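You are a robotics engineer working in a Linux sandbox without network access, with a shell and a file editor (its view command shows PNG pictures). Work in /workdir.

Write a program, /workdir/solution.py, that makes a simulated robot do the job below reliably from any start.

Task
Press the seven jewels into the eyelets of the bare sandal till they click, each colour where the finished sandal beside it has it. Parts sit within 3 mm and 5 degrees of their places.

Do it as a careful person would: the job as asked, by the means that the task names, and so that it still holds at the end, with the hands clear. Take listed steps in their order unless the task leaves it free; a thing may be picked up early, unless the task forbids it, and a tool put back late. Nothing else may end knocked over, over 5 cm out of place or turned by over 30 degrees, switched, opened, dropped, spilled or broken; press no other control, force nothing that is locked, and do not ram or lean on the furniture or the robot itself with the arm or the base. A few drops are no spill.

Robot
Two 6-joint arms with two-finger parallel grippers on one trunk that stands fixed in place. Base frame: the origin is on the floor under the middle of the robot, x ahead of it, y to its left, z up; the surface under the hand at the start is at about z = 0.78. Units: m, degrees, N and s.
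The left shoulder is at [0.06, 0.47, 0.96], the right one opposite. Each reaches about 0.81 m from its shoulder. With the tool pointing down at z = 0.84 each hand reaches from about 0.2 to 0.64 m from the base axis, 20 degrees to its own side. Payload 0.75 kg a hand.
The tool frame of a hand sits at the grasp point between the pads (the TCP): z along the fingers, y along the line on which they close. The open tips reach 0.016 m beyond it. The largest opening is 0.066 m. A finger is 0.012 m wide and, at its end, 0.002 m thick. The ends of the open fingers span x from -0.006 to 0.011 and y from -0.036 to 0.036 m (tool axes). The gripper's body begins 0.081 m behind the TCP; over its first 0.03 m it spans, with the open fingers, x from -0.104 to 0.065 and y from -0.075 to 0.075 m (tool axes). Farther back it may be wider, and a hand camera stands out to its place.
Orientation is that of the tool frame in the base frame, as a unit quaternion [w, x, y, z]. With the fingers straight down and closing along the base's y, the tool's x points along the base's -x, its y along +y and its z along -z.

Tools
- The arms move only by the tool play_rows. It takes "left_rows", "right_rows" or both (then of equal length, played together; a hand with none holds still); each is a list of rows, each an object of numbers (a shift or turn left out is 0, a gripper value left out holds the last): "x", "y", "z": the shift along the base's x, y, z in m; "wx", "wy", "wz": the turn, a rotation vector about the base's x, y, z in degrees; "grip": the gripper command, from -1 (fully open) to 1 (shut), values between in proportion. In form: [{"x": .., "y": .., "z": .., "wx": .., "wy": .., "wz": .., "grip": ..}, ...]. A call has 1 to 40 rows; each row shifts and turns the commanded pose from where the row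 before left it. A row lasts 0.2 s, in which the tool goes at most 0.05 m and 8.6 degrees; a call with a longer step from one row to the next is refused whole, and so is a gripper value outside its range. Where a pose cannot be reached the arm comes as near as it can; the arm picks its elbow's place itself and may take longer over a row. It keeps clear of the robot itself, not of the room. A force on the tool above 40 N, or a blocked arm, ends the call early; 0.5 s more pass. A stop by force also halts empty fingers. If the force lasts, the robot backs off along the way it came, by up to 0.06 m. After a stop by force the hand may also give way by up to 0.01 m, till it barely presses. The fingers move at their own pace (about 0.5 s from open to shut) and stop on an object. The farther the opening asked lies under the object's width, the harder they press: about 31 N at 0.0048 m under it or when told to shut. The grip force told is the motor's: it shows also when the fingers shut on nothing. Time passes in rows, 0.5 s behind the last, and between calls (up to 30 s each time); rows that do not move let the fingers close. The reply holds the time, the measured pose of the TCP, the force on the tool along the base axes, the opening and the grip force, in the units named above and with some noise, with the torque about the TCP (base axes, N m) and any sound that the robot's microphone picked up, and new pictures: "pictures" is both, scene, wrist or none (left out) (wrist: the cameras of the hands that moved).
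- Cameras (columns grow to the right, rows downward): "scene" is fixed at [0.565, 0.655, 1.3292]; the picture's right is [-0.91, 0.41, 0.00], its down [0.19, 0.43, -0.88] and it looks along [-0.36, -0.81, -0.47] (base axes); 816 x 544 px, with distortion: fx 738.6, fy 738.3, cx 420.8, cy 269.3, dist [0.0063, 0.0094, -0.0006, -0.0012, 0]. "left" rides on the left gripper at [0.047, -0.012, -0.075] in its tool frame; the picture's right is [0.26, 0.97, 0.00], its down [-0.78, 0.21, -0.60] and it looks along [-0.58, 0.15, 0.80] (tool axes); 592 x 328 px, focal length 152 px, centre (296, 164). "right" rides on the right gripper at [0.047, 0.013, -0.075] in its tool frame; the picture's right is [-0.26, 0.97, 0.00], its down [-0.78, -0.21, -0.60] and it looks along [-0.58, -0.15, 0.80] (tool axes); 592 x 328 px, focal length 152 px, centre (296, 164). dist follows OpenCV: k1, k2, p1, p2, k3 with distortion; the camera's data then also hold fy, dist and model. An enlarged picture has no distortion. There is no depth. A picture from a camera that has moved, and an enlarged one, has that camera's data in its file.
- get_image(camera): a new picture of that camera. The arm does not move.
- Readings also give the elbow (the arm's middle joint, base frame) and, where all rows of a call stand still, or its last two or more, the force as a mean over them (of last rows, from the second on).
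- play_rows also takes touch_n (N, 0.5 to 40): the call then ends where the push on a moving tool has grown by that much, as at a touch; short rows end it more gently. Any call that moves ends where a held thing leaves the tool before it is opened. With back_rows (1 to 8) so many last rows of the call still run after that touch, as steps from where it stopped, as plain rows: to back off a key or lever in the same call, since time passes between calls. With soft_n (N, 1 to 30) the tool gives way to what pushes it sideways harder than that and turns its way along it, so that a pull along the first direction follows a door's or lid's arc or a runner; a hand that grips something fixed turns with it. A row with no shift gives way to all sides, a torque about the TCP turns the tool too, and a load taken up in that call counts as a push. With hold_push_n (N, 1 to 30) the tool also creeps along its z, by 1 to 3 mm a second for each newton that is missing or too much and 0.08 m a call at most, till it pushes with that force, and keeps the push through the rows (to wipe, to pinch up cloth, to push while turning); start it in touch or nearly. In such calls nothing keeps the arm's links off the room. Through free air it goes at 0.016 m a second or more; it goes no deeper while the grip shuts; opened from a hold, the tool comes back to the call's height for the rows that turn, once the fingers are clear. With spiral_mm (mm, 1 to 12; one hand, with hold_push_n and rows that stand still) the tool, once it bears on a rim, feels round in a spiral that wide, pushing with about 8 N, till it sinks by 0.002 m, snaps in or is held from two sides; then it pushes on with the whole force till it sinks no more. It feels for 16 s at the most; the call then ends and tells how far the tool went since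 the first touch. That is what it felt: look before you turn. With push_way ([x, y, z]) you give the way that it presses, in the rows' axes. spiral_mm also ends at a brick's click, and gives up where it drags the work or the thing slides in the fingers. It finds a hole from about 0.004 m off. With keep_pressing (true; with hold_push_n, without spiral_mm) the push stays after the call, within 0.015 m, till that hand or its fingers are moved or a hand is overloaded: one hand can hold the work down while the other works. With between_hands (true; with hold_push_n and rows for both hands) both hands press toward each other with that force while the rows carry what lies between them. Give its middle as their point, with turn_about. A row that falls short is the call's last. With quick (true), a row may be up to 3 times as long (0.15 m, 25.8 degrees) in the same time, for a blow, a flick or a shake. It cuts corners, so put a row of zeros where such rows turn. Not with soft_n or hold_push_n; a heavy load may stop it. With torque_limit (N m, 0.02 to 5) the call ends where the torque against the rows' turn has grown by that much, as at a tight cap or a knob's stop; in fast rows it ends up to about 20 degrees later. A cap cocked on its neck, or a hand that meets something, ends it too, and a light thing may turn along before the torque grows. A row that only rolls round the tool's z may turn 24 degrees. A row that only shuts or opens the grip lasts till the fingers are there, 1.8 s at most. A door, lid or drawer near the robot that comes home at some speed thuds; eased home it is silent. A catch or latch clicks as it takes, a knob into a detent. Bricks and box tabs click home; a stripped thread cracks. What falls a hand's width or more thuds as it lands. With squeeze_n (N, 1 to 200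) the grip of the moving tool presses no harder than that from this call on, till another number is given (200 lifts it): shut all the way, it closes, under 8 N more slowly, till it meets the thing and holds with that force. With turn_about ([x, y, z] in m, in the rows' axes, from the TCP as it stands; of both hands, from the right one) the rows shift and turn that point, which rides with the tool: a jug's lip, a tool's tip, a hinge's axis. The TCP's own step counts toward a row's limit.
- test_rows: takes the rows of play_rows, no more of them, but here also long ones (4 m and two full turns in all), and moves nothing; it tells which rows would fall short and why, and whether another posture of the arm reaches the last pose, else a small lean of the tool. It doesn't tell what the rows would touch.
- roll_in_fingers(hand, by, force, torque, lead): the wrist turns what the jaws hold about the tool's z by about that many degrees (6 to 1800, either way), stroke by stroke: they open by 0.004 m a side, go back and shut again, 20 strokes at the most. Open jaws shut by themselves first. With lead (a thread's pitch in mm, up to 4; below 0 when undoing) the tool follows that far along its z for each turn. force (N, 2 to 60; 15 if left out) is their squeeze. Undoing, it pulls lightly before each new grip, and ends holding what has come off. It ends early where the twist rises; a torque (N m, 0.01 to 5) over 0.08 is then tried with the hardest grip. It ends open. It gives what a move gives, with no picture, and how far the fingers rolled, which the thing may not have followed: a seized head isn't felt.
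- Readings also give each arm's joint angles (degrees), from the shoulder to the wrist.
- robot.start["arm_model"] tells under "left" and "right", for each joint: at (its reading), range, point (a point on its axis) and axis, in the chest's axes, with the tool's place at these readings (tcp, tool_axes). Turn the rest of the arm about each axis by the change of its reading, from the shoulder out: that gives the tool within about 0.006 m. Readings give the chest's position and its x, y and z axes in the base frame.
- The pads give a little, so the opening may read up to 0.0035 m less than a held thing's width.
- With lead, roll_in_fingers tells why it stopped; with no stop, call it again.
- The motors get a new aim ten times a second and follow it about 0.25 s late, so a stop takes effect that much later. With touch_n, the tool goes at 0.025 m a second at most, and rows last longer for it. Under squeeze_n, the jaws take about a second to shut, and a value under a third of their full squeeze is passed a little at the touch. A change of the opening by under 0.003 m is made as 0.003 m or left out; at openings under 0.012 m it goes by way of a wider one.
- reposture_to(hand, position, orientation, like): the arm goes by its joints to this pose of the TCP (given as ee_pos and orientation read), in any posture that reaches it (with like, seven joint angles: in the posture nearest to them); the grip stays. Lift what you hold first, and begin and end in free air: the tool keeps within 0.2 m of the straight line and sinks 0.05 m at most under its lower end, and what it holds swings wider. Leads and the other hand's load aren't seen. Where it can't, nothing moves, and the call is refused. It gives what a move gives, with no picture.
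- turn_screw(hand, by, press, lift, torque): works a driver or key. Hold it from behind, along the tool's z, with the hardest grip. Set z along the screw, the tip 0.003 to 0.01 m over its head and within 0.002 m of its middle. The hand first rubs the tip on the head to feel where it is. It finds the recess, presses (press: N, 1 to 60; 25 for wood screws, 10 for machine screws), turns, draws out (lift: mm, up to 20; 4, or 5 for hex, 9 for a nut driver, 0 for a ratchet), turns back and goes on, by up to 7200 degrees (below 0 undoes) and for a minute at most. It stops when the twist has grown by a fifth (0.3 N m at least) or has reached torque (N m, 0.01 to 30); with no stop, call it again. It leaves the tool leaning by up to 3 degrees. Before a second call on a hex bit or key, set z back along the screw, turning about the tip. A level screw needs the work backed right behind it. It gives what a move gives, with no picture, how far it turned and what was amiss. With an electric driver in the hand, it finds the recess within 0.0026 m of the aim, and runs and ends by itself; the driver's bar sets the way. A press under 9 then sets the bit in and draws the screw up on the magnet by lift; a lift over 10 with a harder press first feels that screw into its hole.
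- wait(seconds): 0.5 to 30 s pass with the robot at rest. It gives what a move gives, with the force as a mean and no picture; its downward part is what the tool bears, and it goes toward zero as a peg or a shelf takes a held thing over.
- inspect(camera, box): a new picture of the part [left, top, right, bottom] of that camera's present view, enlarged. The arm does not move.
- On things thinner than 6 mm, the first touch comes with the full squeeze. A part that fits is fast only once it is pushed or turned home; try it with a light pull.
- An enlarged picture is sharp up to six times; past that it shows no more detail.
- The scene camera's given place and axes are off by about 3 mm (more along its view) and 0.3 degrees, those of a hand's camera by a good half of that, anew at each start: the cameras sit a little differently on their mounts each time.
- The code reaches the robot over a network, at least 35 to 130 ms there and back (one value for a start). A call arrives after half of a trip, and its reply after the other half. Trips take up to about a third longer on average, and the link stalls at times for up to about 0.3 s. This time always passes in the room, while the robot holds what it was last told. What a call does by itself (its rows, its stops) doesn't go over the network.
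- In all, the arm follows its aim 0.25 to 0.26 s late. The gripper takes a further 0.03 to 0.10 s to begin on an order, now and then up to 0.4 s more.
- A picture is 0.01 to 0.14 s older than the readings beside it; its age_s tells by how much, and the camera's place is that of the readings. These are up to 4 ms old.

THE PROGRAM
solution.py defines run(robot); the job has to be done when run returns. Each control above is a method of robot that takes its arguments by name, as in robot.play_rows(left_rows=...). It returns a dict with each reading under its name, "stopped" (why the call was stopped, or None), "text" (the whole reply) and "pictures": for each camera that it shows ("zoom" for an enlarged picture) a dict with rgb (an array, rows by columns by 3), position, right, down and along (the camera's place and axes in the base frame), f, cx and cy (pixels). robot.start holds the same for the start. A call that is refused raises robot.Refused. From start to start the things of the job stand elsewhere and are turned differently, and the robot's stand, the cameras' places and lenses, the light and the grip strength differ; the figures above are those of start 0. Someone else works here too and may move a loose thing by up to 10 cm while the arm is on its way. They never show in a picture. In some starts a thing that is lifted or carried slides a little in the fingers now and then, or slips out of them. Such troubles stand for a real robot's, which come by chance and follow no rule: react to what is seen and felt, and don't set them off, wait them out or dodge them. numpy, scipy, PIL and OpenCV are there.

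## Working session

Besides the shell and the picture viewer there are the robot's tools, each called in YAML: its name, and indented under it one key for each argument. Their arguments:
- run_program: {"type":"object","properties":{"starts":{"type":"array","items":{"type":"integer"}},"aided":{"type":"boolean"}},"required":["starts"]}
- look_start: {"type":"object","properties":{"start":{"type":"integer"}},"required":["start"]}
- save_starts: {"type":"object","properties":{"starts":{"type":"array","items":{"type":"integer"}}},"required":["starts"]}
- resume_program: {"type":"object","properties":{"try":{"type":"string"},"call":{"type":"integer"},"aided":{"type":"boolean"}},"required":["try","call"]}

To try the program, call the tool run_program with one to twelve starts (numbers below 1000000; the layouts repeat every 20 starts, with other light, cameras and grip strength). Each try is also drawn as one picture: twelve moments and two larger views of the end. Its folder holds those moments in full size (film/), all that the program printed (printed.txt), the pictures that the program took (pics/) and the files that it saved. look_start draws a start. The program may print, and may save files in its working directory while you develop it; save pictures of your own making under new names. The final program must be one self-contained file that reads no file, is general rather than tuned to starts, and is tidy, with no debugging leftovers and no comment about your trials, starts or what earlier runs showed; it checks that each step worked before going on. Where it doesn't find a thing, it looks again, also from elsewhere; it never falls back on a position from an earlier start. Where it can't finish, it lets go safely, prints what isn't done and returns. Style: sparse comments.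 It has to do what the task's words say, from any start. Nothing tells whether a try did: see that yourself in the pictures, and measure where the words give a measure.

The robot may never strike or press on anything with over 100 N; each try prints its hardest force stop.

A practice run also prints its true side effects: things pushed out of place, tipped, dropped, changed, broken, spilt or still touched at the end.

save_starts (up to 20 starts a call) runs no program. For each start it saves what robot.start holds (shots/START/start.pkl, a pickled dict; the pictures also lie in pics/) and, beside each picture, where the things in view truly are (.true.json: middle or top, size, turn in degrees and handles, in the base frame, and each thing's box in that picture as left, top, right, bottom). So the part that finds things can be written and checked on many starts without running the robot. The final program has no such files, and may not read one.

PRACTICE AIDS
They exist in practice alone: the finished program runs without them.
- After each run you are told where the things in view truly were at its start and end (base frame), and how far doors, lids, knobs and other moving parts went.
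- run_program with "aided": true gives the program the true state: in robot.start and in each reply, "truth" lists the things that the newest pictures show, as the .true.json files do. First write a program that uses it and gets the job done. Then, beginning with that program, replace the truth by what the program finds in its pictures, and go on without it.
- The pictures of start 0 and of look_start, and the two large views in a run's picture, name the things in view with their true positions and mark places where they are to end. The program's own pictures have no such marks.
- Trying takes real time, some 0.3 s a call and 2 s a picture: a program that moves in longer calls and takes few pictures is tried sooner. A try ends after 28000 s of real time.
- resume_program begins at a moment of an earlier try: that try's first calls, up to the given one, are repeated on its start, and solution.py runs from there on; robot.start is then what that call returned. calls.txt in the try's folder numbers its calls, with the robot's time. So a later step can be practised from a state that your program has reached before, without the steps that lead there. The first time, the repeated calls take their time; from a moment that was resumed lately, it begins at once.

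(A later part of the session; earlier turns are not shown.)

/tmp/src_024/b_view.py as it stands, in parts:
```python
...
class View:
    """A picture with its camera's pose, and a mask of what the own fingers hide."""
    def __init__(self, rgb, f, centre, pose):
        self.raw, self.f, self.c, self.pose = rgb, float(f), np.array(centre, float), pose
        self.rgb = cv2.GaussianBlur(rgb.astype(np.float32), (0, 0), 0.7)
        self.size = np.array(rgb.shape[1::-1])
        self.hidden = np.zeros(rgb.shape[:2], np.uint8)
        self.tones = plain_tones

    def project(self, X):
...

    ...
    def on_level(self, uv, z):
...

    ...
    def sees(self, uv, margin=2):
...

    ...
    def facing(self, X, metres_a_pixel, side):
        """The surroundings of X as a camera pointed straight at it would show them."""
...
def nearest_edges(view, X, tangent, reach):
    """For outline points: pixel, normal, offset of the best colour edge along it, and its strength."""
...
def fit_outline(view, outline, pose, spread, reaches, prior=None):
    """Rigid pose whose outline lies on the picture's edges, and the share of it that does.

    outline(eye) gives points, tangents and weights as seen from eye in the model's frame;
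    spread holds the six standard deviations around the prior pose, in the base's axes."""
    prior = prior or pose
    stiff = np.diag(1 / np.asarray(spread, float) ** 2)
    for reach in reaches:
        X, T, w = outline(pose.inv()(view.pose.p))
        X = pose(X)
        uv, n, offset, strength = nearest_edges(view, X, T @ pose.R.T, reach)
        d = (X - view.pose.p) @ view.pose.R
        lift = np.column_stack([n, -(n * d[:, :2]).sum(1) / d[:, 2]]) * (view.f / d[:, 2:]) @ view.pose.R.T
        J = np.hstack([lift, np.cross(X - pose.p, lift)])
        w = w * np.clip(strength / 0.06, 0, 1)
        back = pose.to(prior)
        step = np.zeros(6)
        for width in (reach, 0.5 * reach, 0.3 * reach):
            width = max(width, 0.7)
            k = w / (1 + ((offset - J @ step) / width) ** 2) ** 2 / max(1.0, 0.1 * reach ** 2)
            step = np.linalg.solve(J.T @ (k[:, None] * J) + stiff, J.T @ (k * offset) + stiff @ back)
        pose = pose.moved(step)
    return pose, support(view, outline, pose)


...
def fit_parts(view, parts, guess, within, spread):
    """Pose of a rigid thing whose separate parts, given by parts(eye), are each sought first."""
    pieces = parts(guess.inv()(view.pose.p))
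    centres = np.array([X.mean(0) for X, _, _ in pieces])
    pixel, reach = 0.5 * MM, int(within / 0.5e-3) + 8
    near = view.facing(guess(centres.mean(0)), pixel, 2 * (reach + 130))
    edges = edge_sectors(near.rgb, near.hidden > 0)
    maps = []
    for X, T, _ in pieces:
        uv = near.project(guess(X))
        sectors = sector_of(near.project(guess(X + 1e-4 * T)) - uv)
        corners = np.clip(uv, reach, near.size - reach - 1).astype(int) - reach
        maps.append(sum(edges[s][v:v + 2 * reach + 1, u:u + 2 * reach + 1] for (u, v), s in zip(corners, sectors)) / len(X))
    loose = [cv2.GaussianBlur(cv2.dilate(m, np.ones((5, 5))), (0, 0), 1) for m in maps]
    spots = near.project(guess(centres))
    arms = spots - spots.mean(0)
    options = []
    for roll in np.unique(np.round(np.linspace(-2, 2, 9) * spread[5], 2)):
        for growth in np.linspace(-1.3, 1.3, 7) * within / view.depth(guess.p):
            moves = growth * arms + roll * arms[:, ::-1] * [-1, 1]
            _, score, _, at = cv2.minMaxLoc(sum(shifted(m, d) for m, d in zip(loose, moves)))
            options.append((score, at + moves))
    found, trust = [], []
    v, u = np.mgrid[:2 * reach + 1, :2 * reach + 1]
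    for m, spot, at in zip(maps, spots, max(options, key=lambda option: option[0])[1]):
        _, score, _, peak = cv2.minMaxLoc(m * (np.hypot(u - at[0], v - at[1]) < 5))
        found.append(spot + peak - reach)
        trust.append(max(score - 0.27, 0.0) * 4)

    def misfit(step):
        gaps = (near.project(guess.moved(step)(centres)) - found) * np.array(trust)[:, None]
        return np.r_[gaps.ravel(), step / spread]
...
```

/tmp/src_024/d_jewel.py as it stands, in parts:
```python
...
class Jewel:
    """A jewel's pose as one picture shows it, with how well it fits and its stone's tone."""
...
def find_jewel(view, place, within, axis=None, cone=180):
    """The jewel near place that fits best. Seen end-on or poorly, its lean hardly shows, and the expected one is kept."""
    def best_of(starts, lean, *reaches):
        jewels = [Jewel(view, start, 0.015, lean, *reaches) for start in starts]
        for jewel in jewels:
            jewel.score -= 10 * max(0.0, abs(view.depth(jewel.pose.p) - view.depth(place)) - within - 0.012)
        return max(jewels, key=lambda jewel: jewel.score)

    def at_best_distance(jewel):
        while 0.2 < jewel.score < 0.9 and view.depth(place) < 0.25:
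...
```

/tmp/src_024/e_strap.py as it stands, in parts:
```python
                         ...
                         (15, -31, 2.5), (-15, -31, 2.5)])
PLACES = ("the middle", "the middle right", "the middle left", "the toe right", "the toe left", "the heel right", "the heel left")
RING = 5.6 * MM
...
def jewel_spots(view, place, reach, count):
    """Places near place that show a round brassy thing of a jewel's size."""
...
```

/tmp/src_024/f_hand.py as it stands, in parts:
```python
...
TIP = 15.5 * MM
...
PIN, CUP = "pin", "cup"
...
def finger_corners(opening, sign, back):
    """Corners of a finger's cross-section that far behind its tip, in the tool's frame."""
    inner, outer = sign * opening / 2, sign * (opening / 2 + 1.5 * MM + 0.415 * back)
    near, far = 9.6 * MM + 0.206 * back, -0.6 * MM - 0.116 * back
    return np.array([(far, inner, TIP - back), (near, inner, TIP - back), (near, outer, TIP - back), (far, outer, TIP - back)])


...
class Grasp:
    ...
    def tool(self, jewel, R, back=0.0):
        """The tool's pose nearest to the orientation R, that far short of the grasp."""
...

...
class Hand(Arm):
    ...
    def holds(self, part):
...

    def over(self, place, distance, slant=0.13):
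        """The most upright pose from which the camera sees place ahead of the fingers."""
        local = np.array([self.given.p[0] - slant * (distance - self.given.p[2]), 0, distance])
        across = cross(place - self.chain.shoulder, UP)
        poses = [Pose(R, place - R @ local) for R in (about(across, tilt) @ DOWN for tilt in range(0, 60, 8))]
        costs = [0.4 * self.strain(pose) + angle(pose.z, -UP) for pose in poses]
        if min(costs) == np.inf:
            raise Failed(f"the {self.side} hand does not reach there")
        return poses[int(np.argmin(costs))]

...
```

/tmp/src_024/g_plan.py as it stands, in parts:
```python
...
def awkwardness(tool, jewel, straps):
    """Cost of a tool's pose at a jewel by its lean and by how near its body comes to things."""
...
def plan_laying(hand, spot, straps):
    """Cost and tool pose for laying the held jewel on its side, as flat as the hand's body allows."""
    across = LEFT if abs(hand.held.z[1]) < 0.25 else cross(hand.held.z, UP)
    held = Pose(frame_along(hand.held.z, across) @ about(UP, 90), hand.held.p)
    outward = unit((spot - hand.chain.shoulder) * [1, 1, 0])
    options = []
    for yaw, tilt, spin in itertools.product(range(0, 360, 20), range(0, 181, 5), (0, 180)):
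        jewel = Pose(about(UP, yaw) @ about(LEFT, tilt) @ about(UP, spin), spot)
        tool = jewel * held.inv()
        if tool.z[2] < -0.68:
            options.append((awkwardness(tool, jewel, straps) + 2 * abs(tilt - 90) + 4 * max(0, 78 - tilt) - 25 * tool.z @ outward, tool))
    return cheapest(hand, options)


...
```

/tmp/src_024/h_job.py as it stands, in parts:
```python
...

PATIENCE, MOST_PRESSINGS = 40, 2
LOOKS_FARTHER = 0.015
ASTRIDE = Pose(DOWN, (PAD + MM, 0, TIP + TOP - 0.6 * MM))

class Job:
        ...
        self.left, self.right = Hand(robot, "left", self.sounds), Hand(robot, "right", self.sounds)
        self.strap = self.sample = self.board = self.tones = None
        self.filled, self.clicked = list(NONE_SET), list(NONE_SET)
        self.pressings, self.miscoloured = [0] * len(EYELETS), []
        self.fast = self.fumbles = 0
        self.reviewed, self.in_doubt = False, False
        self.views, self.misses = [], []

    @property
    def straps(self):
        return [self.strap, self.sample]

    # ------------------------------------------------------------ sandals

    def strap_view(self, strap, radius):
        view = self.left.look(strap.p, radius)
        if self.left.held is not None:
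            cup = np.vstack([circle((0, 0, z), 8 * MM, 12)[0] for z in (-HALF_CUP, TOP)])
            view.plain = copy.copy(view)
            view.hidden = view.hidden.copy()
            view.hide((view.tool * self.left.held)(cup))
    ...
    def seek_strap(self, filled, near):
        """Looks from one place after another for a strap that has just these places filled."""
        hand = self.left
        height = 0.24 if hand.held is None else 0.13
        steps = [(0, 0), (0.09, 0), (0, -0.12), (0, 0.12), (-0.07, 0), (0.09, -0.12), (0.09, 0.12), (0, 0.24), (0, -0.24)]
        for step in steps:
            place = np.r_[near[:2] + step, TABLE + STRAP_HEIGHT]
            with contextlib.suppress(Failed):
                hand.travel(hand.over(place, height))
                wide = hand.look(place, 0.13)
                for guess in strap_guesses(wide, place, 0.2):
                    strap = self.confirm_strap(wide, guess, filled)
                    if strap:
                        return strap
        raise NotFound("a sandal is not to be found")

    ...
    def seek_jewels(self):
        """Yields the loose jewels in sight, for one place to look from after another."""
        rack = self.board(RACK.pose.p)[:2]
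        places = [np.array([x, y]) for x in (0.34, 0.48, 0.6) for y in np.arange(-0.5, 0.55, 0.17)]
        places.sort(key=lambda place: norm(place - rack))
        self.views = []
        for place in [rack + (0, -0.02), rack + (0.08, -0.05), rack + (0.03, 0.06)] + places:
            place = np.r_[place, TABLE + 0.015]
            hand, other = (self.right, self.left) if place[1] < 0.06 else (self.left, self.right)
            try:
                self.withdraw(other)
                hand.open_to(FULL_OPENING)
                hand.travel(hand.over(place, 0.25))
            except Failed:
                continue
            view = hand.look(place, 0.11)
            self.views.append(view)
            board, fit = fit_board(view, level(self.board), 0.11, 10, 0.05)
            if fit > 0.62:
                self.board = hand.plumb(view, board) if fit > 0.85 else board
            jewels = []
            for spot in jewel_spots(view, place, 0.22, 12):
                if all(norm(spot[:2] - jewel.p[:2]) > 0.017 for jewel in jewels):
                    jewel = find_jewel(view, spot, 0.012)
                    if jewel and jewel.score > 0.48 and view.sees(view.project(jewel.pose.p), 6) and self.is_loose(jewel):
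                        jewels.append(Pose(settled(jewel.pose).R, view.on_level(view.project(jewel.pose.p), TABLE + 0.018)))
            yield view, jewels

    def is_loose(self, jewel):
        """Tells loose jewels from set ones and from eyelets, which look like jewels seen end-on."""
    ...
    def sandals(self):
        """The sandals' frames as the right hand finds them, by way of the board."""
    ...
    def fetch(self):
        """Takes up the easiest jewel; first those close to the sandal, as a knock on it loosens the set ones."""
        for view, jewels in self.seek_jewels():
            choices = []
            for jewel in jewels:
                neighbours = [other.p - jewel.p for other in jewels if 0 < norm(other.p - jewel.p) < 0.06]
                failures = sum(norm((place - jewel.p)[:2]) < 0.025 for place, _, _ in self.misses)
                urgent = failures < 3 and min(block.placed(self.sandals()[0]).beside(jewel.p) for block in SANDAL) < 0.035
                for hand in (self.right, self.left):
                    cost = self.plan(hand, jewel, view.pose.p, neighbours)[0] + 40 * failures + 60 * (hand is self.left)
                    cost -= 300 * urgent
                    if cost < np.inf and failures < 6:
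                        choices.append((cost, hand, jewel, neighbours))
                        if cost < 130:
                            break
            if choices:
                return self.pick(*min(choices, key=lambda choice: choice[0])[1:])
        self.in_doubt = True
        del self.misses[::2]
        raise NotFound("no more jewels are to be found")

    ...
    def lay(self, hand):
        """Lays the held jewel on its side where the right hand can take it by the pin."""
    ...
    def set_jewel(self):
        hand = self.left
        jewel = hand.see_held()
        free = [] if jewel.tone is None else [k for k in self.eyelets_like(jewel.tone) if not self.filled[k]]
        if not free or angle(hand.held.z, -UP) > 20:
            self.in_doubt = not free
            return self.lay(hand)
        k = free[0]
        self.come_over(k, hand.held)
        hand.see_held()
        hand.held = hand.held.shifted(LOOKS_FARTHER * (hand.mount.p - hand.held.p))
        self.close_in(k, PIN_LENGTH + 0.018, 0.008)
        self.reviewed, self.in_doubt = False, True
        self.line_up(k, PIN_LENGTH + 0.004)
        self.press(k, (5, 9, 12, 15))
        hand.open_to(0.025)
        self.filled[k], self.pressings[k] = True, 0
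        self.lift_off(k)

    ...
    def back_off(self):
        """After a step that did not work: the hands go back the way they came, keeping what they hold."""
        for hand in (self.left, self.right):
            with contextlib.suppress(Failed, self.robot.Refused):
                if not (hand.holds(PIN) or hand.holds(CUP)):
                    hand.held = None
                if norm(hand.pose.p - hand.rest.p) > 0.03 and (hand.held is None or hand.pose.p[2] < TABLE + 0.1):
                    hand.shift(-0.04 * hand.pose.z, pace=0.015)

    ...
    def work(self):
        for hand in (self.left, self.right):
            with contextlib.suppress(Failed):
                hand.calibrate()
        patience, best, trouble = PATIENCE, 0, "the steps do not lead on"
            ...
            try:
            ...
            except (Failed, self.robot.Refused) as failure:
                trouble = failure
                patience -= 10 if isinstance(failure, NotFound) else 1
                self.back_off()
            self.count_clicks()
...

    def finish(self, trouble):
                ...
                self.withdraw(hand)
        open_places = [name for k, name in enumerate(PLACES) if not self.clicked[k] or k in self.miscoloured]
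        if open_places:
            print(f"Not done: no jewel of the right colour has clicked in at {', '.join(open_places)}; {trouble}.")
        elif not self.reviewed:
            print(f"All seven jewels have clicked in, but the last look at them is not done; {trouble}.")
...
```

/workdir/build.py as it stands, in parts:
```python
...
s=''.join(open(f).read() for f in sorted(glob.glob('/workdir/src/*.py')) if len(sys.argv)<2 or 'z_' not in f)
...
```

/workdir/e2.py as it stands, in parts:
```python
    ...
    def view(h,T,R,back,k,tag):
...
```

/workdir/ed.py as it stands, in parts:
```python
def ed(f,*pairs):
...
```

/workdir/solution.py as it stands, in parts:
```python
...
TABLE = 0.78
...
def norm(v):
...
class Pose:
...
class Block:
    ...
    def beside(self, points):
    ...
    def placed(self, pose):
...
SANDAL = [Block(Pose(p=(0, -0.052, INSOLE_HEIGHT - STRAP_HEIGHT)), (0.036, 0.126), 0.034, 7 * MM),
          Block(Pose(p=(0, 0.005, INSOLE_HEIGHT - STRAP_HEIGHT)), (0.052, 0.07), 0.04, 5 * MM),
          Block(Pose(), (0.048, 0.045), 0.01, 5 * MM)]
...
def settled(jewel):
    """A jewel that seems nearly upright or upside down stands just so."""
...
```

```bash
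cd /workdir && grep -n "FAILED" runs/024_start56/log.txt | cut -c1-200; python3 ctx.py 024_start56 "came down beside" 0 14 30 | cut -c1-200
```

```text
151: 157  221.9 FAILED the hand came down beside the eyelet
174: 172  236.2 FAILED the hand came down beside the eyelet
227: 218  296.3 FAILED something is in the fingers' way
-- 024_start56
 149 support 0.78
 149 offset h11 [-0.8 -1.6 9.3] F [ 8.8 -9.5 -2. ] held [ 6.4 -0.4 9. ]
 151 n59 strap s0.79 [376.4 110.6 847.9] [-1.27 -0.66 -2.8 ] ooxoooo
 151 support 0.79
 151 offset h11 [-2.4 0.5 10.6] F [ 0.7 -1.3 -4.4] held [ 6.4 -0.5 9. ]
 153 n60 strap s0.77 [376.2 109.8 847.7] [-0.04 -0.55 -2.83] ooxoooo
 153 support 0.77
 153 offset h11 [-0.8 1.4 11.3] F [ 8.9 -11.3 -1.5] held [ 6.3 -0.7 9.1]
 155 n61 strap s0.76 [376.1 109.3 847.6] [-0.07 -0.36 -2.87] ooxoooo
 155 support 0.76
 155 offset h11 [-0.3 0.9 12. ] F [-7.4 9. -0.1] held [ 6.5 -0.8 9.2]
 157 n62 strap s0.80 [376.4 109.5 847.3] [-0.19 -0.78 -2.82] ooxoooo
 157 support 0.80
 157 offset h0 [-0.8 -1.4 5.6] F [-10.3 11. 7.5] held [ 6.3 -0.7 9.2]
 157 FAILED the hand came down beside the eyelet
 157 BACK_OFF
 158 SET_JEWEL
 159 n63 s0.85 at [379.8 108.1 887.4] tilt 0 local [ 4.7 0.1 13.1] [ 0.02 0.03 -1. ]
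 159 eyelet [0] [0.04 0.56 0.57 0.92 0.98 0.96 1.01]
 161 n64 strap s0.90 [377.6 108.4 847.8] [ 0.04 -0.12 -2.24] ooxoooo
 161 lean left [-5.36 2.27 0. ]
 162 n65 s0.85 at [375.4 106.7 913.7] tilt 1 local [ 5.2 -0. 12. ] [ 0.02 0.03 -1. ]
 164 n66 strap s0.81 [376.5 109. 847.2] [-0.2 1.15 -2.73] ooxoooo
 164 support 0.81
 164 offset h25 [-1.5 1.5 25.1] F [-1.3 1.8 3.1] held [ 5.8 -0.4 10.7]
 166 n67 strap s0.77 [376.5 109.7 847.1] [ 0.02 0.5 -2.81] ooxoooo
 166 support 0.77
 166 offset h11 [ 0.1 0.9 11.5] F [-6.6 7.8 1.3] held [ 5.8 -0.4 10.7]
 168 n68 strap s0.76 [376.7 109.7 847.4] [ 0.03 0.21 -2.81] ooxoooo
 168 support 0.76
 168 offset h11 [ 1. -0.5 10.9] F [-5.2 6.8 1.7] held [ 5.8 -0.5 10.8]
 170 n69 strap s0.76 [376.5 109.3 847.6] [-0.05 -0.39 -2.83] ooxoooo
 170 support 0.76
 170 offset h11 [ 0.7 -0.2 10.2] F [-4.7 6.5 0.1] held [ 5.7 -0.5 10.9]
 172 n70 strap s0.81 [376.6 108.7 847.7] [-0.08 -0.06 -2.91] ooxoooo
 172 support 0.81
 172 offset h0 [ 3.3 -1.6 8.8] F [ 1.7 -1.8 14.5] held [ 5.8 -0.2 11. ]
 172 FAILED the hand came down beside the eyelet
 172 BACK_OFF
 173 SET_JEWEL
 174 n71 s0.89 at [382. 104.5 896.1] tilt 2 local [ 5.2 0. 13.9] [-0.05 0.01 -1. ]
 174 eyelet [0] [0.21 0.74 0.74 1.1 1.16 1.11 1.16]
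 176 n72 strap s0.89 [377. 107.6 848.8] [-0.14 0.04 -2.47] ooxoooo
 176 lean left [-5.24 2.35 0. ]
 177 n73 s0.86 at [377. 109.1 912.2] tilt 0 local [ 5.3 -0.1 13.7] [-0.05 0. -1. ]
```

```bash
cd /workdir && grep -n "heard\|snap\|pop\|^ *[0-9]* *[0-9.]* [A-Z_]*$\|FAILED\|filled" runs/024_start25/log.txt | cut -c1-170 | awk 'NR>40' | head -100; cat runs/024_start25/printed.txt | tail -3
```

```text
610: 610  930.4 PRESS_WITH_TIPS
629: 627  953.2 REVIEW
647: 631  956.5   filled xxxoxxx
648: 631  956.5 PRESS_WITH_TIPS
667: 648  979.4 REVIEW
685: 652  982.6   filled xxxoxxx
686: 652  982.6 PRESS_WITH_TIPS
709: 671 1007.9 FAILED the left arm was stopped (stopped in row 3 (left hand): the held thing left the tool; the commanded pose is now the measured one)
710: 671 1007.9 BACK_OFF
711: 672 1009.9 REVIEW
729: 676 1013.6   filled xxxoxxx
730: 676 1013.6 PRESS_WITH_TIPS
749: 693 1037.0 REVIEW
767: 697 1040.5   filled xxxoxxx
768: 697 1040.5 PRESS_WITH_TIPS
784: 710 1056.1   !! play_rows {'heard': 'snap'}
786: 712 1059.4 FETCH
817: 750 1120.6 FETCH
851: 785 1171.2 HAND_OVER
865: 810 1210.3 SET_JEWEL
885: 825 1229.7   !! play_rows {'heard': 'snap'}
887: 828 1234.2 REVIEW
906: 833 1239.3   filled CCCCCCC
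907: 833 1239.3 FINISH
All seven jewels have clicked in and match the sample.
fails 2 clicked 7 filled 7 cpu 110
```

```bash
cd /workdir && grep -n "heard\|^ *[0-9]* *[0-9.]* [A-Z_]*$\|FAILED\|filled" runs/024_start25/log.txt | cut -c1-170 | head -42; sed -n 575,646p runs/024_start25/log.txt | cut -c1-170
```

```text
3:   6    7.9 STUDY_SANDALS
4:   6    7.9 SEEK_STRAP
18:  18   17.4 SEEK_STRAP
24:  23   24.9 FETCH
61:  57   71.6 HAND_OVER
74:  80  107.2 SET_JEWEL
91:  93  123.9   !! play_rows {'heard': 'snap'}
93:  96  128.4 FETCH
124: 124  173.2 HAND_OVER
138: 147  208.7 SET_JEWEL
158: 162  227.1   !! play_rows {'heard': 'snap'}
160: 165  232.5 FETCH
192: 195  276.7 HAND_OVER
204: 216  312.2 SET_JEWEL
230: 235  335.2   !! play_rows {'heard': 'snap'}
232: 238  340.2 FETCH
267: 272  389.9 HAND_OVER
280: 295  431.3 SET_JEWEL
301: 310  448.0   !! play_rows {'heard': 'snap'}
303: 313  452.7 FETCH
334: 352  520.3 FETCH
362: 377  561.5 HAND_OVER
365: 379  564.4 FAILED the right arm was stopped (stopped in row 6 (right hand): the held thing left the tool; the commanded pose is now the measured one)
366: 379  564.4 BACK_OFF
367: 380  566.4 FETCH
399: 416  625.5 FETCH
427: 441  667.0 HAND_OVER
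441: 464  707.1 SET_JEWEL
462: 482  730.9 REVIEW
479: 487  735.6   filled xCCoCoC
480: 487  735.6 PRESS_WITH_TIPS
493: 498  749.6   !! play_rows {'heard': 'snap'}
495: 500  752.9 FETCH
527: 538  820.5 FETCH
560: 569  867.3 HAND_OVER
572: 590  905.3 SET_JEWEL
588: 602  920.6   !! play_rows {'heard': 'snap'}
590: 603  921.9   !! play_rows {'heard': 'pop'}
591: 605  925.5 REVIEW
609: 610  930.4   filled xxxoxxx
610: 610  930.4 PRESS_WITH_TIPS
629: 627  953.2 REVIEW
 593  909.4   n221 strap s0.89 [324.4 170.8 851.6] [ 0.06 -0.12  0.13] xxxoxox
 593  909.4   lean left [ 1.8  -0.69  0.  ]
 594  909.4   n222 jewel s0.82 fit0.84 at [338.2 140.  924.4] tilt 1 local [ 3.7  0.2 11.6] [-0.  0. -1.] tone [ 37.  61. 146.]
 596  912.1   n223 strap s0.89 [324.4 170.9 851.4] [-0.03 -0.28  0.29] xxxoxox
 596  912.1   support 0.89
 596  912.1   offset h25 [-0.8  1.1 25.7] F [ 2.1 -2.3  4.5] held [ 4.3  0.3 10.2]
 598  914.4   n224 strap s0.88 [323.7 171.1 851.5] [-0.06 -0.38  0.3 ] xxxoxox
 598  914.4   support 0.88
 598  914.4   offset h11 [-0.   0.  10.3] F [-6.8  7.9  0.9] held [ 4.3  0.2 10.2]
 600  916.7   n225 strap s0.89 [324.  170.6 851.1] [-0.15 -0.39  0.44] xxxoxox
 600  916.7   support 0.89
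 600  916.7   offset h0 [ 0.4 -0.3  1.1] F [ 1.2 -0.3  6.9] held [ 4.1  0.3 10. ]
 601  918.8    left grip None {} w 14.7 F [ 0.9  -1.94 14.12] [342.7 139.2 867.8]
 602  920.6   !! play_rows {'heard': 'snap'}
 602  920.6    left grip None {} w 14.8 F [ 0.35 -0.5  17.62] [340.7 141.2 861.3]
 603  921.9   !! play_rows {'heard': 'pop'}
 605  925.5 REVIEW
 609  930.4   n226 strap s0.86 [321.3 171.6 852.2] [-1.34 -0.04  0.52] xxxoxxx
 609  930.4   lean left [2.7 0.3 0. ]
 610  930.4   bare xxxoxxx
 610  930.4    seat fit 0.75 tilt 2 [ 0.1 -0.1 -2.4]
 610  930.4    seat fit 0.87 tilt 6 [-0.9 -0.5  5.6]
 610  930.4    seat fit 0.93 tilt 0 [ 0.3 -0.5  3.7]
 610  930.4    seat fit 0.45 tilt 9 [ 0.9  1.8 -0.6]
 610  930.4    seat fit 0.81 tilt 5 [ 0.1  0.8 -1.2]
 610  930.4    seat fit 0.82 tilt 5 [ 0.2 -0.1  1. ]
 610  930.4    seat fit 0.93 tilt 2 [-0.   0.3  2.4]
 610  930.4   tones [[224, 51, 63], [254, 250, 236], [254, 250, 235], [136, 101, 63], [113, 201, 138], [60, 101, 213], [106, 132, 223]]
 610  930.4   eyelet [0] [0.37 0.94 0.94 1.35 1.36 1.35 1.35]
 610  930.4   eyelet [1, 2] [0.6  0.01 0.02 0.42 0.43 0.54 0.54]
 610  930.4   eyelet [1, 2] [0.6  0.01 0.01 0.42 0.43 0.54 0.55]
 610  930.4   eyelet [3, 4] [0.95 0.39 0.39 0.04 0.05 0.58 0.58]
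 610  930.4   eyelet [6, 5] [1.35 0.86 0.86 0.82 0.82 0.32 0.31]
 610  930.4   eyelet [6, 5] [1.04 0.55 0.56 0.62 0.62 0.   0.  ]
 610  930.4   filled xxxoxxx
 610  930.4 PRESS_WITH_TIPS
 613  934.0   n227 strap s0.86 [321.4 173.4 852.1] [ 0.66 -0.35  0.6 ] xxxoxxx
 613  934.0   lean left [2.   0.03 0.  ]
 615  936.3   n228 strap s0.81 [320.8 172.6 851.7] [ 0.38 -0.15  0.68] xxxoxxx
 615  936.3   support 0.81
 615  936.3   offset h15 [-0.   0.4 15.7] F [ 0.8 -0.2  5.1] held None
 617  938.4   n229 strap s0.82 [320.9 172.4 851.7] [ 0.46 -0.28  0.7 ] xxxoxxx
 617  938.4   support 0.82
 617  938.4   offset h6 [0.4 0.6 5.7] F [-1.3  1.8  3.2] held None
 619  940.3   n230 strap s0.81 [320.9 172.4 851.7] [ 0.47 -0.27  0.71] xxxoxxx
 619  940.3   support 0.81
 619  940.3   offset h6 [0.1 0.2 5.8] F [ 3.2 -2.5 -2.4] held None
 621  942.4   n231 strap s0.84 [321.  172.5 852.1] [ 0.43 -0.33  0.74] xxxoxxx
 621  942.4   support 0.84
 621  942.4   offset h0 [-0.7  0.1 -0.7] F [-2.5  2.9  1.9] held None
 622  944.5    left grip None {} w 10.9 F [ 0.51 -0.35 11.17] [325.1 171.9 878.3]
 623  946.3    left grip None {} w 11.3 F [ 1.96 -2.23 20.36] [325.2 172.  877.9]
 624  948.1    left grip None {} w 11.5 F [ 2.74 -3.19 29.04] [325.  172.  877.7]
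 625  950.0    left grip None {} w 11.9 F [ 1.51 -2.59 34.57] [325.1 172.2 877.4]
 627  953.2 REVIEW
 630  956.5   n232 strap s0.87 [320.7 172.6 852.4] [-0.77  0.13  0.53] xxxoxxx
 630  956.5   lean left [2.63 0.5  0.  ]
 631  956.5   bare xxxoxxx
 631  956.5    seat fit 0.70 tilt 4 [ 0.2 -0.  -2.6]
 631  956.5    seat fit 0.91 tilt 7 [-0.8 -0.4  5. ]
 631  956.5    seat fit 0.95 tilt 0 [ 0.3 -0.5  4.1]
 631  956.5    seat fit 0.41 tilt 6 [ 1.8  0.5 -0.6]
 631  956.5    seat fit 0.83 tilt 7 [-0.1  1.1 -1.8]
 631  956.5    seat fit 0.79 tilt 5 [ 0.2 -0.   0.9]
 631  956.5    seat fit 0.94 tilt 2 [-0.1  0.4  2.9]
 631  956.5   tones [[220, 54, 65], [254, 248, 232], [252, 245, 231], [130, 105, 61], [111, 197, 135], [62, 100, 208], [105, 130, 218]]
 631  956.5   eyelet [0] [0.33 0.9  0.9  1.31 1.32 1.31 1.32]
 631  956.5   eyelet [1, 2] [0.59 0.01 0.01 0.42 0.44 0.55 0.55]
 631  956.5   eyelet [1, 2] [0.59 0.   0.01 0.43 0.44 0.55 0.55]
 631  956.5   eyelet [3, 4] [0.95 0.39 0.39 0.04 0.05 0.59 0.59]
 631  956.5   eyelet [6, 5] [1.31 0.82 0.82 0.8  0.79 0.28 0.27]
 631  956.5   eyelet [6, 5] [1.04 0.55 0.55 0.62 0.62 0.   0.  ]
```

```bash
cd /workdir && grep -n "\.raw" x/*.py *.py | grep -v "^solution" | head; cat ed.py; sed -n 1,60p x/dbg.py
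```

```text
x/dbg.py:21:    KEEP.append(dict(kind=kind,n=_N[0],jpg=cv2.imencode('.jpg',np.asarray(view.raw,np.uint8),[1,96])[1],f=view.f,c=view.c,R=view.pose.R,p=view.pose.p,hidden=cv2.imencode('.png',view.hidden)[1],**k))
x/lib.py:7:    im=np.ascontiguousarray(np.clip(view.raw,0,255).astype(np.uint8)).copy()
dev.py:7:    im=np.clip(view.raw,0,255).astype(np.uint8).copy() if im is None else im
j1.py:10:    n=v.facing(J.pose.p,pix,side); n.raw=n.rgb
jv.py:8:    v=kview(S[i]); j=Pose(R[i][0],R[i][1]); near=v.facing(j.p,0.19e-3,180); near.raw=near.rgb
r1.py:19:v2=View(v.raw,v.f,v.c,pose.inv()*v.pose)
s1.py:17:    im=v.raw.copy();sc=[]
sv.py:16:            near=view.facing(j.pose.p,0.36e-3,90); near.raw=near.rgb
t8.py:11:im=np.clip(v.raw*1.8,0,255).astype(np.uint8); im=cv2.resize(im,None,fx=2,fy=2,interpolation=cv2.INTER_CUBIC)
def ed(f,*pairs):
    f='/workdir/'+f; s=open(f).read()
    for a,b in zip(pairs[::2],pairs[1::2]):
        assert s.count(a)==1,(f,s.count(a),a[:70])
        s=s.replace(a,b)
    open(f,'w').write(s)
import time,traceback,pickle,sys
_LOGF=[]
ROB=[None]
def P(*a):
    r=ROB[0]; _LOGF.append('%4d %6.1f '%(r.n,r.t)+' '.join(str(x) for x in a))
def wrap(obj,name,after=None,before=None):
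    f=getattr(obj,name) if not isinstance(obj,dict) else obj[name]
    def g(*a,**k):
        if before: before(*a,**k)
        try: r=f(*a,**k)
        except Failed as e:
            if name in('step',): P('FAILED',e)
            raise
        if after: after(r,*a,**k)
        return r
    if isinstance(obj,dict): obj[name]=g
    else: setattr(obj,name,g)
def mm(v): return np.round(np.asarray(v)*1e3,1)
G=globals(); SURVEY=[False]; KEEP=[]
def keep(kind,view,**k):
    KEEP.append(dict(kind=kind,n=_N[0],jpg=cv2.imencode('.jpg',np.asarray(view.raw,np.uint8),[1,96])[1],f=view.f,c=view.c,R=view.pose.R,p=view.pose.p,hidden=cv2.imencode('.png',view.hidden)[1],**k))
def _fj(J,view,place,within,axis=None,cone=180):
    if view.depth(place)>0.23:
        if J: P('    spot',mm(place),round(J.score,2),'tilt %.0f'%angle(J.pose.z,UP))
        return
    if J is None: P('  n%d no jewel'%_N[0]); note(view,[],'none'); return
    loc=view.tool.inv()*J.pose
    P('  n%d jewel s%.2f fit%.2f'%(_N[0],J.score,J.fit),'at',mm(J.pose.p),'tilt %.0f'%angle(J.pose.z,UP),'local',mm(loc.p),loc.z,'tone',None if J.tone is None else np.round(J.tone))
    keep('jewel',view,place=place,within=within,axis=axis,cone=cone,JR=J.pose.R,Jp=J.pose.p,score=J.score)
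    note(view,[(jewel_outline,J.pose)],'s%.2f'%J.score)
wrap(G,'find_jewel',_fj)
def _fs(r,view,guess,filled,within,lean):
    P('  n%d strap s%.2f'%(_N[0],r[1]),mm(r[0].p),np.degrees(turn_of(r[0].R)),''.join('x' if f else 'o' for f in filled))
    keep('strap',view,gR=guess.R,gp=guess.p,filled=list(filled),within=within,lean=lean,SR=r[0].R,Sp=r[0].p,score=r[1])
    note(view,[(lambda e:joined(strap_parts(filled,e)),r[0])],'strap %.2f'%r[1])
wrap(G,'fit_strap',_fs)
wrap(G,'fit_parts',lambda r,view,parts,guess,*a:P('  calib',round(r[1],2),mm((guess.inv()*r[0]).p)) if parts.func is finger_parts else None)
def _js(r,view,place,*a): P('  n%d survey'%_N[0],mm(place)); keep('survey',view,place=place); note(view,[(lambda e:circle(0,.012,20),Pose(np.eye(3),p)) for p in r],'survey')
wrap(G,'jewel_spots',_js)
def _sg(r,view,place,*a): P('  n%d guesses'%_N[0],mm(place),[(mm(g.p),round(toe_ahead(view,g),2)) for g in r]); keep('wide',view,place=place); note(view,[(lambda e:joined(strap_parts(NONE_SET,e)),g) for g in r],'wide')
wrap(G,'strap_guesses',_sg)
wrap(G,'bare_eyelets',lambda r,*a:P('  bare',''.join('o' if b else 'x' for b in r)))
def _fb(r,view,guess,*a):
    P('  n%d board s%.2f'%(_N[0],r[1]),mm(r[0].p),np.degrees(turn_of(r[0].R))); note(view,[(lambda e:BOARD_LINES,r[0])],'board %.2f'%r[1])
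wrap(G,'fit_board',_fb)
wrap(G,'cup_gap',lambda r,l:P('  gap %.1f'%(r*1e3)) if sys._getframe(2).f_code.co_name=='snug_up' else None)
wrap(G,'support',lambda r,*a,**k:P('  support %.2f'%r) if k else None)
def _pg(r,hand,jewel,parts,blocks,*a):
    if sys._getframe(3).f_code.co_name=='pick' and len(r)>1: P('  plan cost %.0f tight %.0f'%(r[0],tightness(r[1],r[2],hand.mount.p,blocks,3.5)),'walls',[(round(float(b.beside(jewel.p))*1e3),round((b.pose.p[2]-jewel.p[2])*1e3)) for b in blocks if b.beside(jewel.p)<.03])
wrap(G,'plan_grasp',_pg)
_J0=Jewel.__init__
def _ji(s,*a,**k):
    _J0(s,*a,**k)
    if sys._getframe(1).f_code.co_name=='review': P('   seat fit %.2f tilt %.0f'%(s.fit,angle(s.pose.z,a[1].z)),mm(a[1].inv()(s.pose.p)))
Jewel.__init__=_ji
wrap(Job,'review',lambda r,s:P('  filled',''.join('C' if c else 'x' if f else 'o' for f,c in zip(s.filled,s.clicked))))
wrap(G,'stone_tones',lambda r,*a:P('  tones',np.round(r).astype(int).tolist()))
wrap(G,'free_spot',lambda r,*a:P('  spot',mm(r)))
wrap(G,'plan_laying',lambda r,h,*a:P('  laying cost %.0f'%r[0],*(['tooltilt %.0f jeweltilt %.0f'%(angle(r[1].z,-UP),angle((r[1]*h.held).z,UP))] if len(r)>1 else [])))
for n in('step','study_sandals','fetch','pick','lay','hand_over','set_jewel','press_with_tips','seek_strap','back_off','review','pull_out','finish'):
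```

```bash
cd /workdir && grep -l "Traceback" runs/01[89]_*/{log,printed}.txt runs/02*/{log,printed}.txt 2>/dev/null; sed -n 60,120p x/dbg.py; grep -h "cpu" runs/024_*/printed.txt
```

```text
for n in('step','study_sandals','fetch','pick','lay','hand_over','set_jewel','press_with_tips','seek_strap','back_off','review','pull_out','finish'):
    if hasattr(Job,n): wrap(Job,n,before=(lambda n:lambda *a:P(n.upper(),*[x.side for x in a if isinstance(x,Hand)]) if n!='step' else None)(n))
wrap(Job,'eyelets_like',lambda r,s,t:P('  eyelet',[int(k) for k in r],np.array([norm(chroma(t)-chroma(o)) for o in s.tones])))
wrap(Job,'close_in',lambda r,s,k,h,w:P('  offset h%.0f'%(h*1e3),mm(s.offset(k)),'F',s.left.force,'held',s.left.held and mm(s.left.held.p)))
wrap(Hand,'approach',before=lambda h,j,g,R:P(' take',h.side,g.part,int(round(np.degrees(np.arctan2(g.local.z[0],-g.local.z[2])))),'skew %.0f'%np.degrees(np.arcsin(g.local.z[1])),'open %.0f'%(g.opening*1e3),'tilt %.0f'%angle(R[:,2],-UP),'want',mm(g.local.p),'q',np.round(np.degrees(h.chain.posture(g.tool(j,R)))) if h.chain.posture(g.tool(j,R)) is not None else None))
wrap(Grasp,'misfit',lambda r,*a:P('  misfit %.2f'%r,'blocked'*bool(a[2])))
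wrap(Arm,'play',lambda r,h,poses,grip=None,rest=0,**o:P('  ',h.side,'grip',grip,o,'w %.1f'%(h.width*1e3),'F',h.force,mm(h.pose.p)) if grip==1 or sys._getframe(2).f_code.co_name=='press' else None)
_mv=Arm.move
def _move(h,goal,*a,**k):
    q0,l0,sl,p0=h.q.copy(),h.lead.copy(),h.slack(),h.pose
    pl=h.play; got=[]
    h.play=lambda poses,**o:(got.append(poses),pl(poses,**o))[1]
    try: _mv(h,goal,*a,**k)
    finally: del h.play
    KEEP.append(dict(kind='move',side=h.side,by=sys._getframe(2).f_code.co_name,q0=q0,l0=l0,slack=sl,q=h.q.copy(),aim=h.chain.inverse(got[0][-1],h.q)[0],goal=h.chain.inverse(goal,h.q)[0],miss=h.pose.to(goal),way=p0.to(goal),F=h.force,R=h.pose.R))
Arm.move=_move
wrap(Hand,'plumb',lambda r,h,*a:P('  lean',h.side,np.degrees(h.lean)))
wrap(Arm,'touch_down',lambda r,h,p:P('  touched',mm(h.pose.p-p.p),'F',h.force))
wrap(Arm,'move',lambda r,h,goal,*a,**k:P('  !! far off',h.side,mm(h.pose.to(goal)[:3]),'F',h.force) if norm(h.pose.to(goal)[:3])>0.012 else None)
class Spy:
    def __init__(s,robot): s._r=robot; s.n=0; s.t=0
    def __getattr__(s,name):
        f=getattr(s._r,name)
        if name in('start','Refused'): return f
        def g(**k):
            r=f(**k); s.n+=1; s.t=r.get('time',s.t)
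            odd={a:b for a,b in r.items() if a=='heard' or 'reach' in a or (a=='stopped' and b)}
            if odd: P('  !!',name,odd)
            return r
        return g
def run(robot):
    robot=ROB[0]=Spy(robot); t=time.process_time(); job=Job(robot)
    try: job.work()
    except Exception: P(traceback.format_exc()); print(traceback.format_exc()[-600:])
    finally:
        open('log.txt','w').write('\n'.join(_LOGF)); pickle.dump(KEEP,open('keep.pkl','wb'))
        print('fails',sum('FAILED' in l for l in _LOGF),'clicked',sum(job.clicked),'filled',sum(job.filled),'cpu %.0f'%(time.process_time()-t))
fails 2 clicked 7 filled 7 cpu 125
fails 3 clicked 7 filled 7 cpu 134
fails 1 clicked 7 filled 7 cpu 105
fails 2 clicked 7 filled 7 cpu 110
fails 2 clicked 7 filled 7 cpu 111
fails 0 clicked 7 filled 7 cpu 86
fails 0 clicked 7 filled 7 cpu 84
fails 1 clicked 7 filled 7 cpu 84
fails 1 clicked 7 filled 7 cpu 115
fails 1 clicked 7 filled 7 cpu 116
fails 2 clicked 7 filled 7 cpu 88
fails 3 clicked 7 filled 7 cpu 140
```

```bash
cd /workdir && python3 - <<'E'
from ed import ed
ed('src/b_view.py',
 'self.raw, self.f, self.c, self.pose = rgb, float(f), np.array(centre, float), pose','self.f, self.c, self.pose = float(f), np.array(centre, float), pose',
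 '        uv, n, offset, strength = nearest_edges(view, X, T @ pose.R.T, reach)','        _, n, offset, strength = nearest_edges(view, X, T @ pose.R.T, reach)',
 '''        maps.append(sum(edges[s][v:v + 2 * reach + 1, u:u + 2 * reach + 1] for (u, v), s in zip(corners, sectors)) / len(X))
''','''        maps.append(sum(edges[s][v:v + span, u:u + span] for (u, v), s in zip(corners, sectors)) / len(X))
''',
 '''    near = view.facing(guess(centres.mean(0)), pixel, 2 * (reach + 130))
''','''    near, span = view.facing(guess(centres.mean(0)), pixel, 2 * (reach + 130)), 2 * reach + 1
''',
 'v, u = np.mgrid[:2 * reach + 1, :2 * reach + 1]','v, u = np.mgrid[:span, :span]')
ed('src/d_jewel.py','"""The jewel near place that fits best. Seen end-on or poorly, its lean hardly shows, and the expected one is kept."""',
 '"""The jewel near place that fits best. Seen end-on or poorly, it is taken to lean as expected."""')
ed('src/e_strap.py','''PLACES = ("the middle", "the middle right", "the middle left", "the toe right", "the toe left", "the heel right", "the heel left")''',
 '''PLACES = ("centre", "middle right", "middle left", "toe right", "toe left", "heel right", "heel left")''')
ed('src/f_hand.py','''    return np.array([(far, inner, TIP - back), (near, inner, TIP - back), (near, outer, TIP - back), (far, outer, TIP - back)])''',
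 '''    return np.array([(x, y, TIP - back) for x, y in ((far, inner), (near, inner), (near, outer), (far, outer))])''',
 '''    def over(self, place''','''    @property
    def loaded(self):
        return self.holds(PIN) or self.holds(CUP)

    def over(self, place''')
ed('src/g_plan.py','''            options.append((awkwardness(tool, jewel, straps) + 2 * abs(tilt - 90) + 4 * max(0, 78 - tilt) - 25 * tool.z @ outward, tool))
''','''            cost = 2 * abs(tilt - 90) + 4 * max(0, 78 - tilt) - 25 * tool.z @ outward
            options.append((cost + awkwardness(tool, jewel, straps), tool))
''')
ed('src/h_job.py',
 '''LOOKS_FARTHER = 0.015
''','''# A jewel between the fingers seems farther from the camera than it is, by this share.
LOOKS_FARTHER = 0.015
# Where a set jewel lies in the tool's frame when the fingertips stand on its stone.
''',
 '''        steps = [(0, 0), (0.09, 0), (0, -0.12), (0, 0.12), (-0.07, 0), (0.09, -0.12), (0.09, 0.12), (0, 0.24), (0, -0.24)]
        for step in steps:
''','''        for step in SEARCH_STEPS:
''',
 '''PATIENCE, MOST_PRESSINGS = 40, 2
''','''PATIENCE, MOST_PRESSINGS = 40, 2
SEARCH_STEPS = [(0, 0), (0.09, 0), (0, -0.12), (0, 0.12), (-0.07, 0), (0.09, -0.12), (0.09, 0.12), (0, 0.24), (0, -0.24)]
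''' .replace(', (0.09, -0.12), (0.09, 0.12), (0, 0.24), (0, -0.24)]',',\n                (0.09, -0.12), (0.09, 0.12), (0, 0.24), (0, -0.24)]'),
 '''            jewels = []
            for spot in jewel_spots(view, place, 0.22, 12):
                if all(norm(spot[:2] - jewel.p[:2]) > 0.017 for jewel in jewels):
                    jewel = find_jewel(view, spot, 0.012)
                    if jewel and jewel.score > 0.48 and view.sees(view.project(jewel.pose.p), 6) and self.is_loose(jewel):
                        jewels.append(Pose(settled(jewel.pose).R, view.on_level(view.project(jewel.pose.p), TABLE + 0.018)))
            yield view, jewels
''','''            yield view, self.loose_jewels(view, place)

    def loose_jewels(self, view, place):
        jewels = []
        for spot in jewel_spots(view, place, 0.22, 12):
            if all(norm(spot[:2] - jewel.p[:2]) > 0.017 for jewel in jewels):
                jewel = find_jewel(view, spot, 0.012)
                if jewel and jewel.score > 0.48 and self.is_loose(jewel):
                    pixel = view.project(jewel.pose.p)
                    if view.sees(pixel, 6):
                        jewels.append(Pose(settled(jewel.pose).R, view.on_level(pixel, TABLE + 0.018)))
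        return jewels
''',
 '''                urgent = failures < 3 and min(block.placed(self.sandals()[0]).beside(jewel.p) for block in SANDAL) < 0.035
''','''                from_sandal = min(block.placed(self.sandals()[0]).beside(jewel.p) for block in SANDAL)
                urgent = failures < 3 and from_sandal < 0.035
''',
 '''                if not (hand.holds(PIN) or hand.holds(CUP)):
                    hand.held = None
                if norm''','''                if not hand.loaded:
                    hand.held = None
                if norm''',
 '''            if not (hand.holds(PIN) or hand.holds(CUP)):
                hand.held = None
        if self.tones''','''            if not hand.loaded:
                hand.held = None
        if self.tones''',
 '''                trouble = failure
''','''                trouble = failure
                print(f"A step did not work: {failure}.")
''',
 '''            self.reviewed, self.in_doubt = False, True
        self.sounds.clear()''','''            print("A jewel has come loose again.")
            self.reviewed, self.in_doubt = False, True
        self.sounds.clear()''',
 '''            with contextlib.suppress(Failed, self.robot.Refused):
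                if hand.holds(PIN) or hand.holds(CUP):
                    self.lay(hand)
''','''            for _ in range(3):
                with contextlib.suppress(Failed, self.robot.Refused):
                    if hand.loaded:
                        self.lay(hand)
''',
 '''        open_places = [name for k, name in enumerate(PLACES) if not self.clicked[k] or k in self.miscoloured]
        if open_places:
            print(f"Not done: no jewel of the right colour has clicked in at {', '.join(open_places)}; {trouble}.")
''','''        lacking = ", ".join(name for k, name in enumerate(PLACES) if not self.clicked[k] or k in self.miscoloured)
        if lacking:
            print(f"Not done: no jewel of the right colour has clicked into these eyelets: {lacking}; {trouble}.")
''')
ed('x/dbg.py',"_J0=Jewel.__init__","_V0=View.__init__\ndef _vi(s,rgb,*a):\n    _V0(s,rgb,*a); s.raw=rgb\nView.__init__=_vi\n_J0=Jewel.__init__")
E
python3 build.py x/dbg.py && python3 build.py && awk 'length>120{print FILENAME": "FNR" "length}' solution.py; wc -l solution.py; python3 -c "import solution"; diff -r src /tmp/src_024 | grep -c '^[<>]'; grep -n "#" solution.py
```

```text
1673 solution.py
71
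105:# ---------------------------------------------------------------- pictures
327:# ---------------------------------------------------------------- arms
524:# ---------------------------------------------------------------- jewels
526:# Radius and height of a jewel from the pin's tip to the stone's top, about the middle of its brass cup.
693:# ---------------------------------------------------------------- sandals
695:# A strap's frame lies in its middle eyelet, with y towards the toe and z along the eyelets.
797:# ---------------------------------------------------------------- the board
883:# ---------------------------------------------------------------- hands
1097:# ---------------------------------------------------------------- planning
1099:# Between two hands at a wider angle than this, the grippers' bodies come too near the work.
1226:# ---------------------------------------------------------------- the job
1231:# A jewel between the fingers seems farther from the camera than it is, by this share.
1233:# Where a set jewel lies in the tool's frame when the fingertips stand on its stone.
1255:    # ------------------------------------------------------------ sandals
1312:            # An eyelet behind the jewel would falsify its distance, so that is kept.
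1319:    # ------------------------------------------------------------ loose jewels
1475:    # ------------------------------------------------------------ setting
1597:    # ------------------------------------------------------------ course of the work
```

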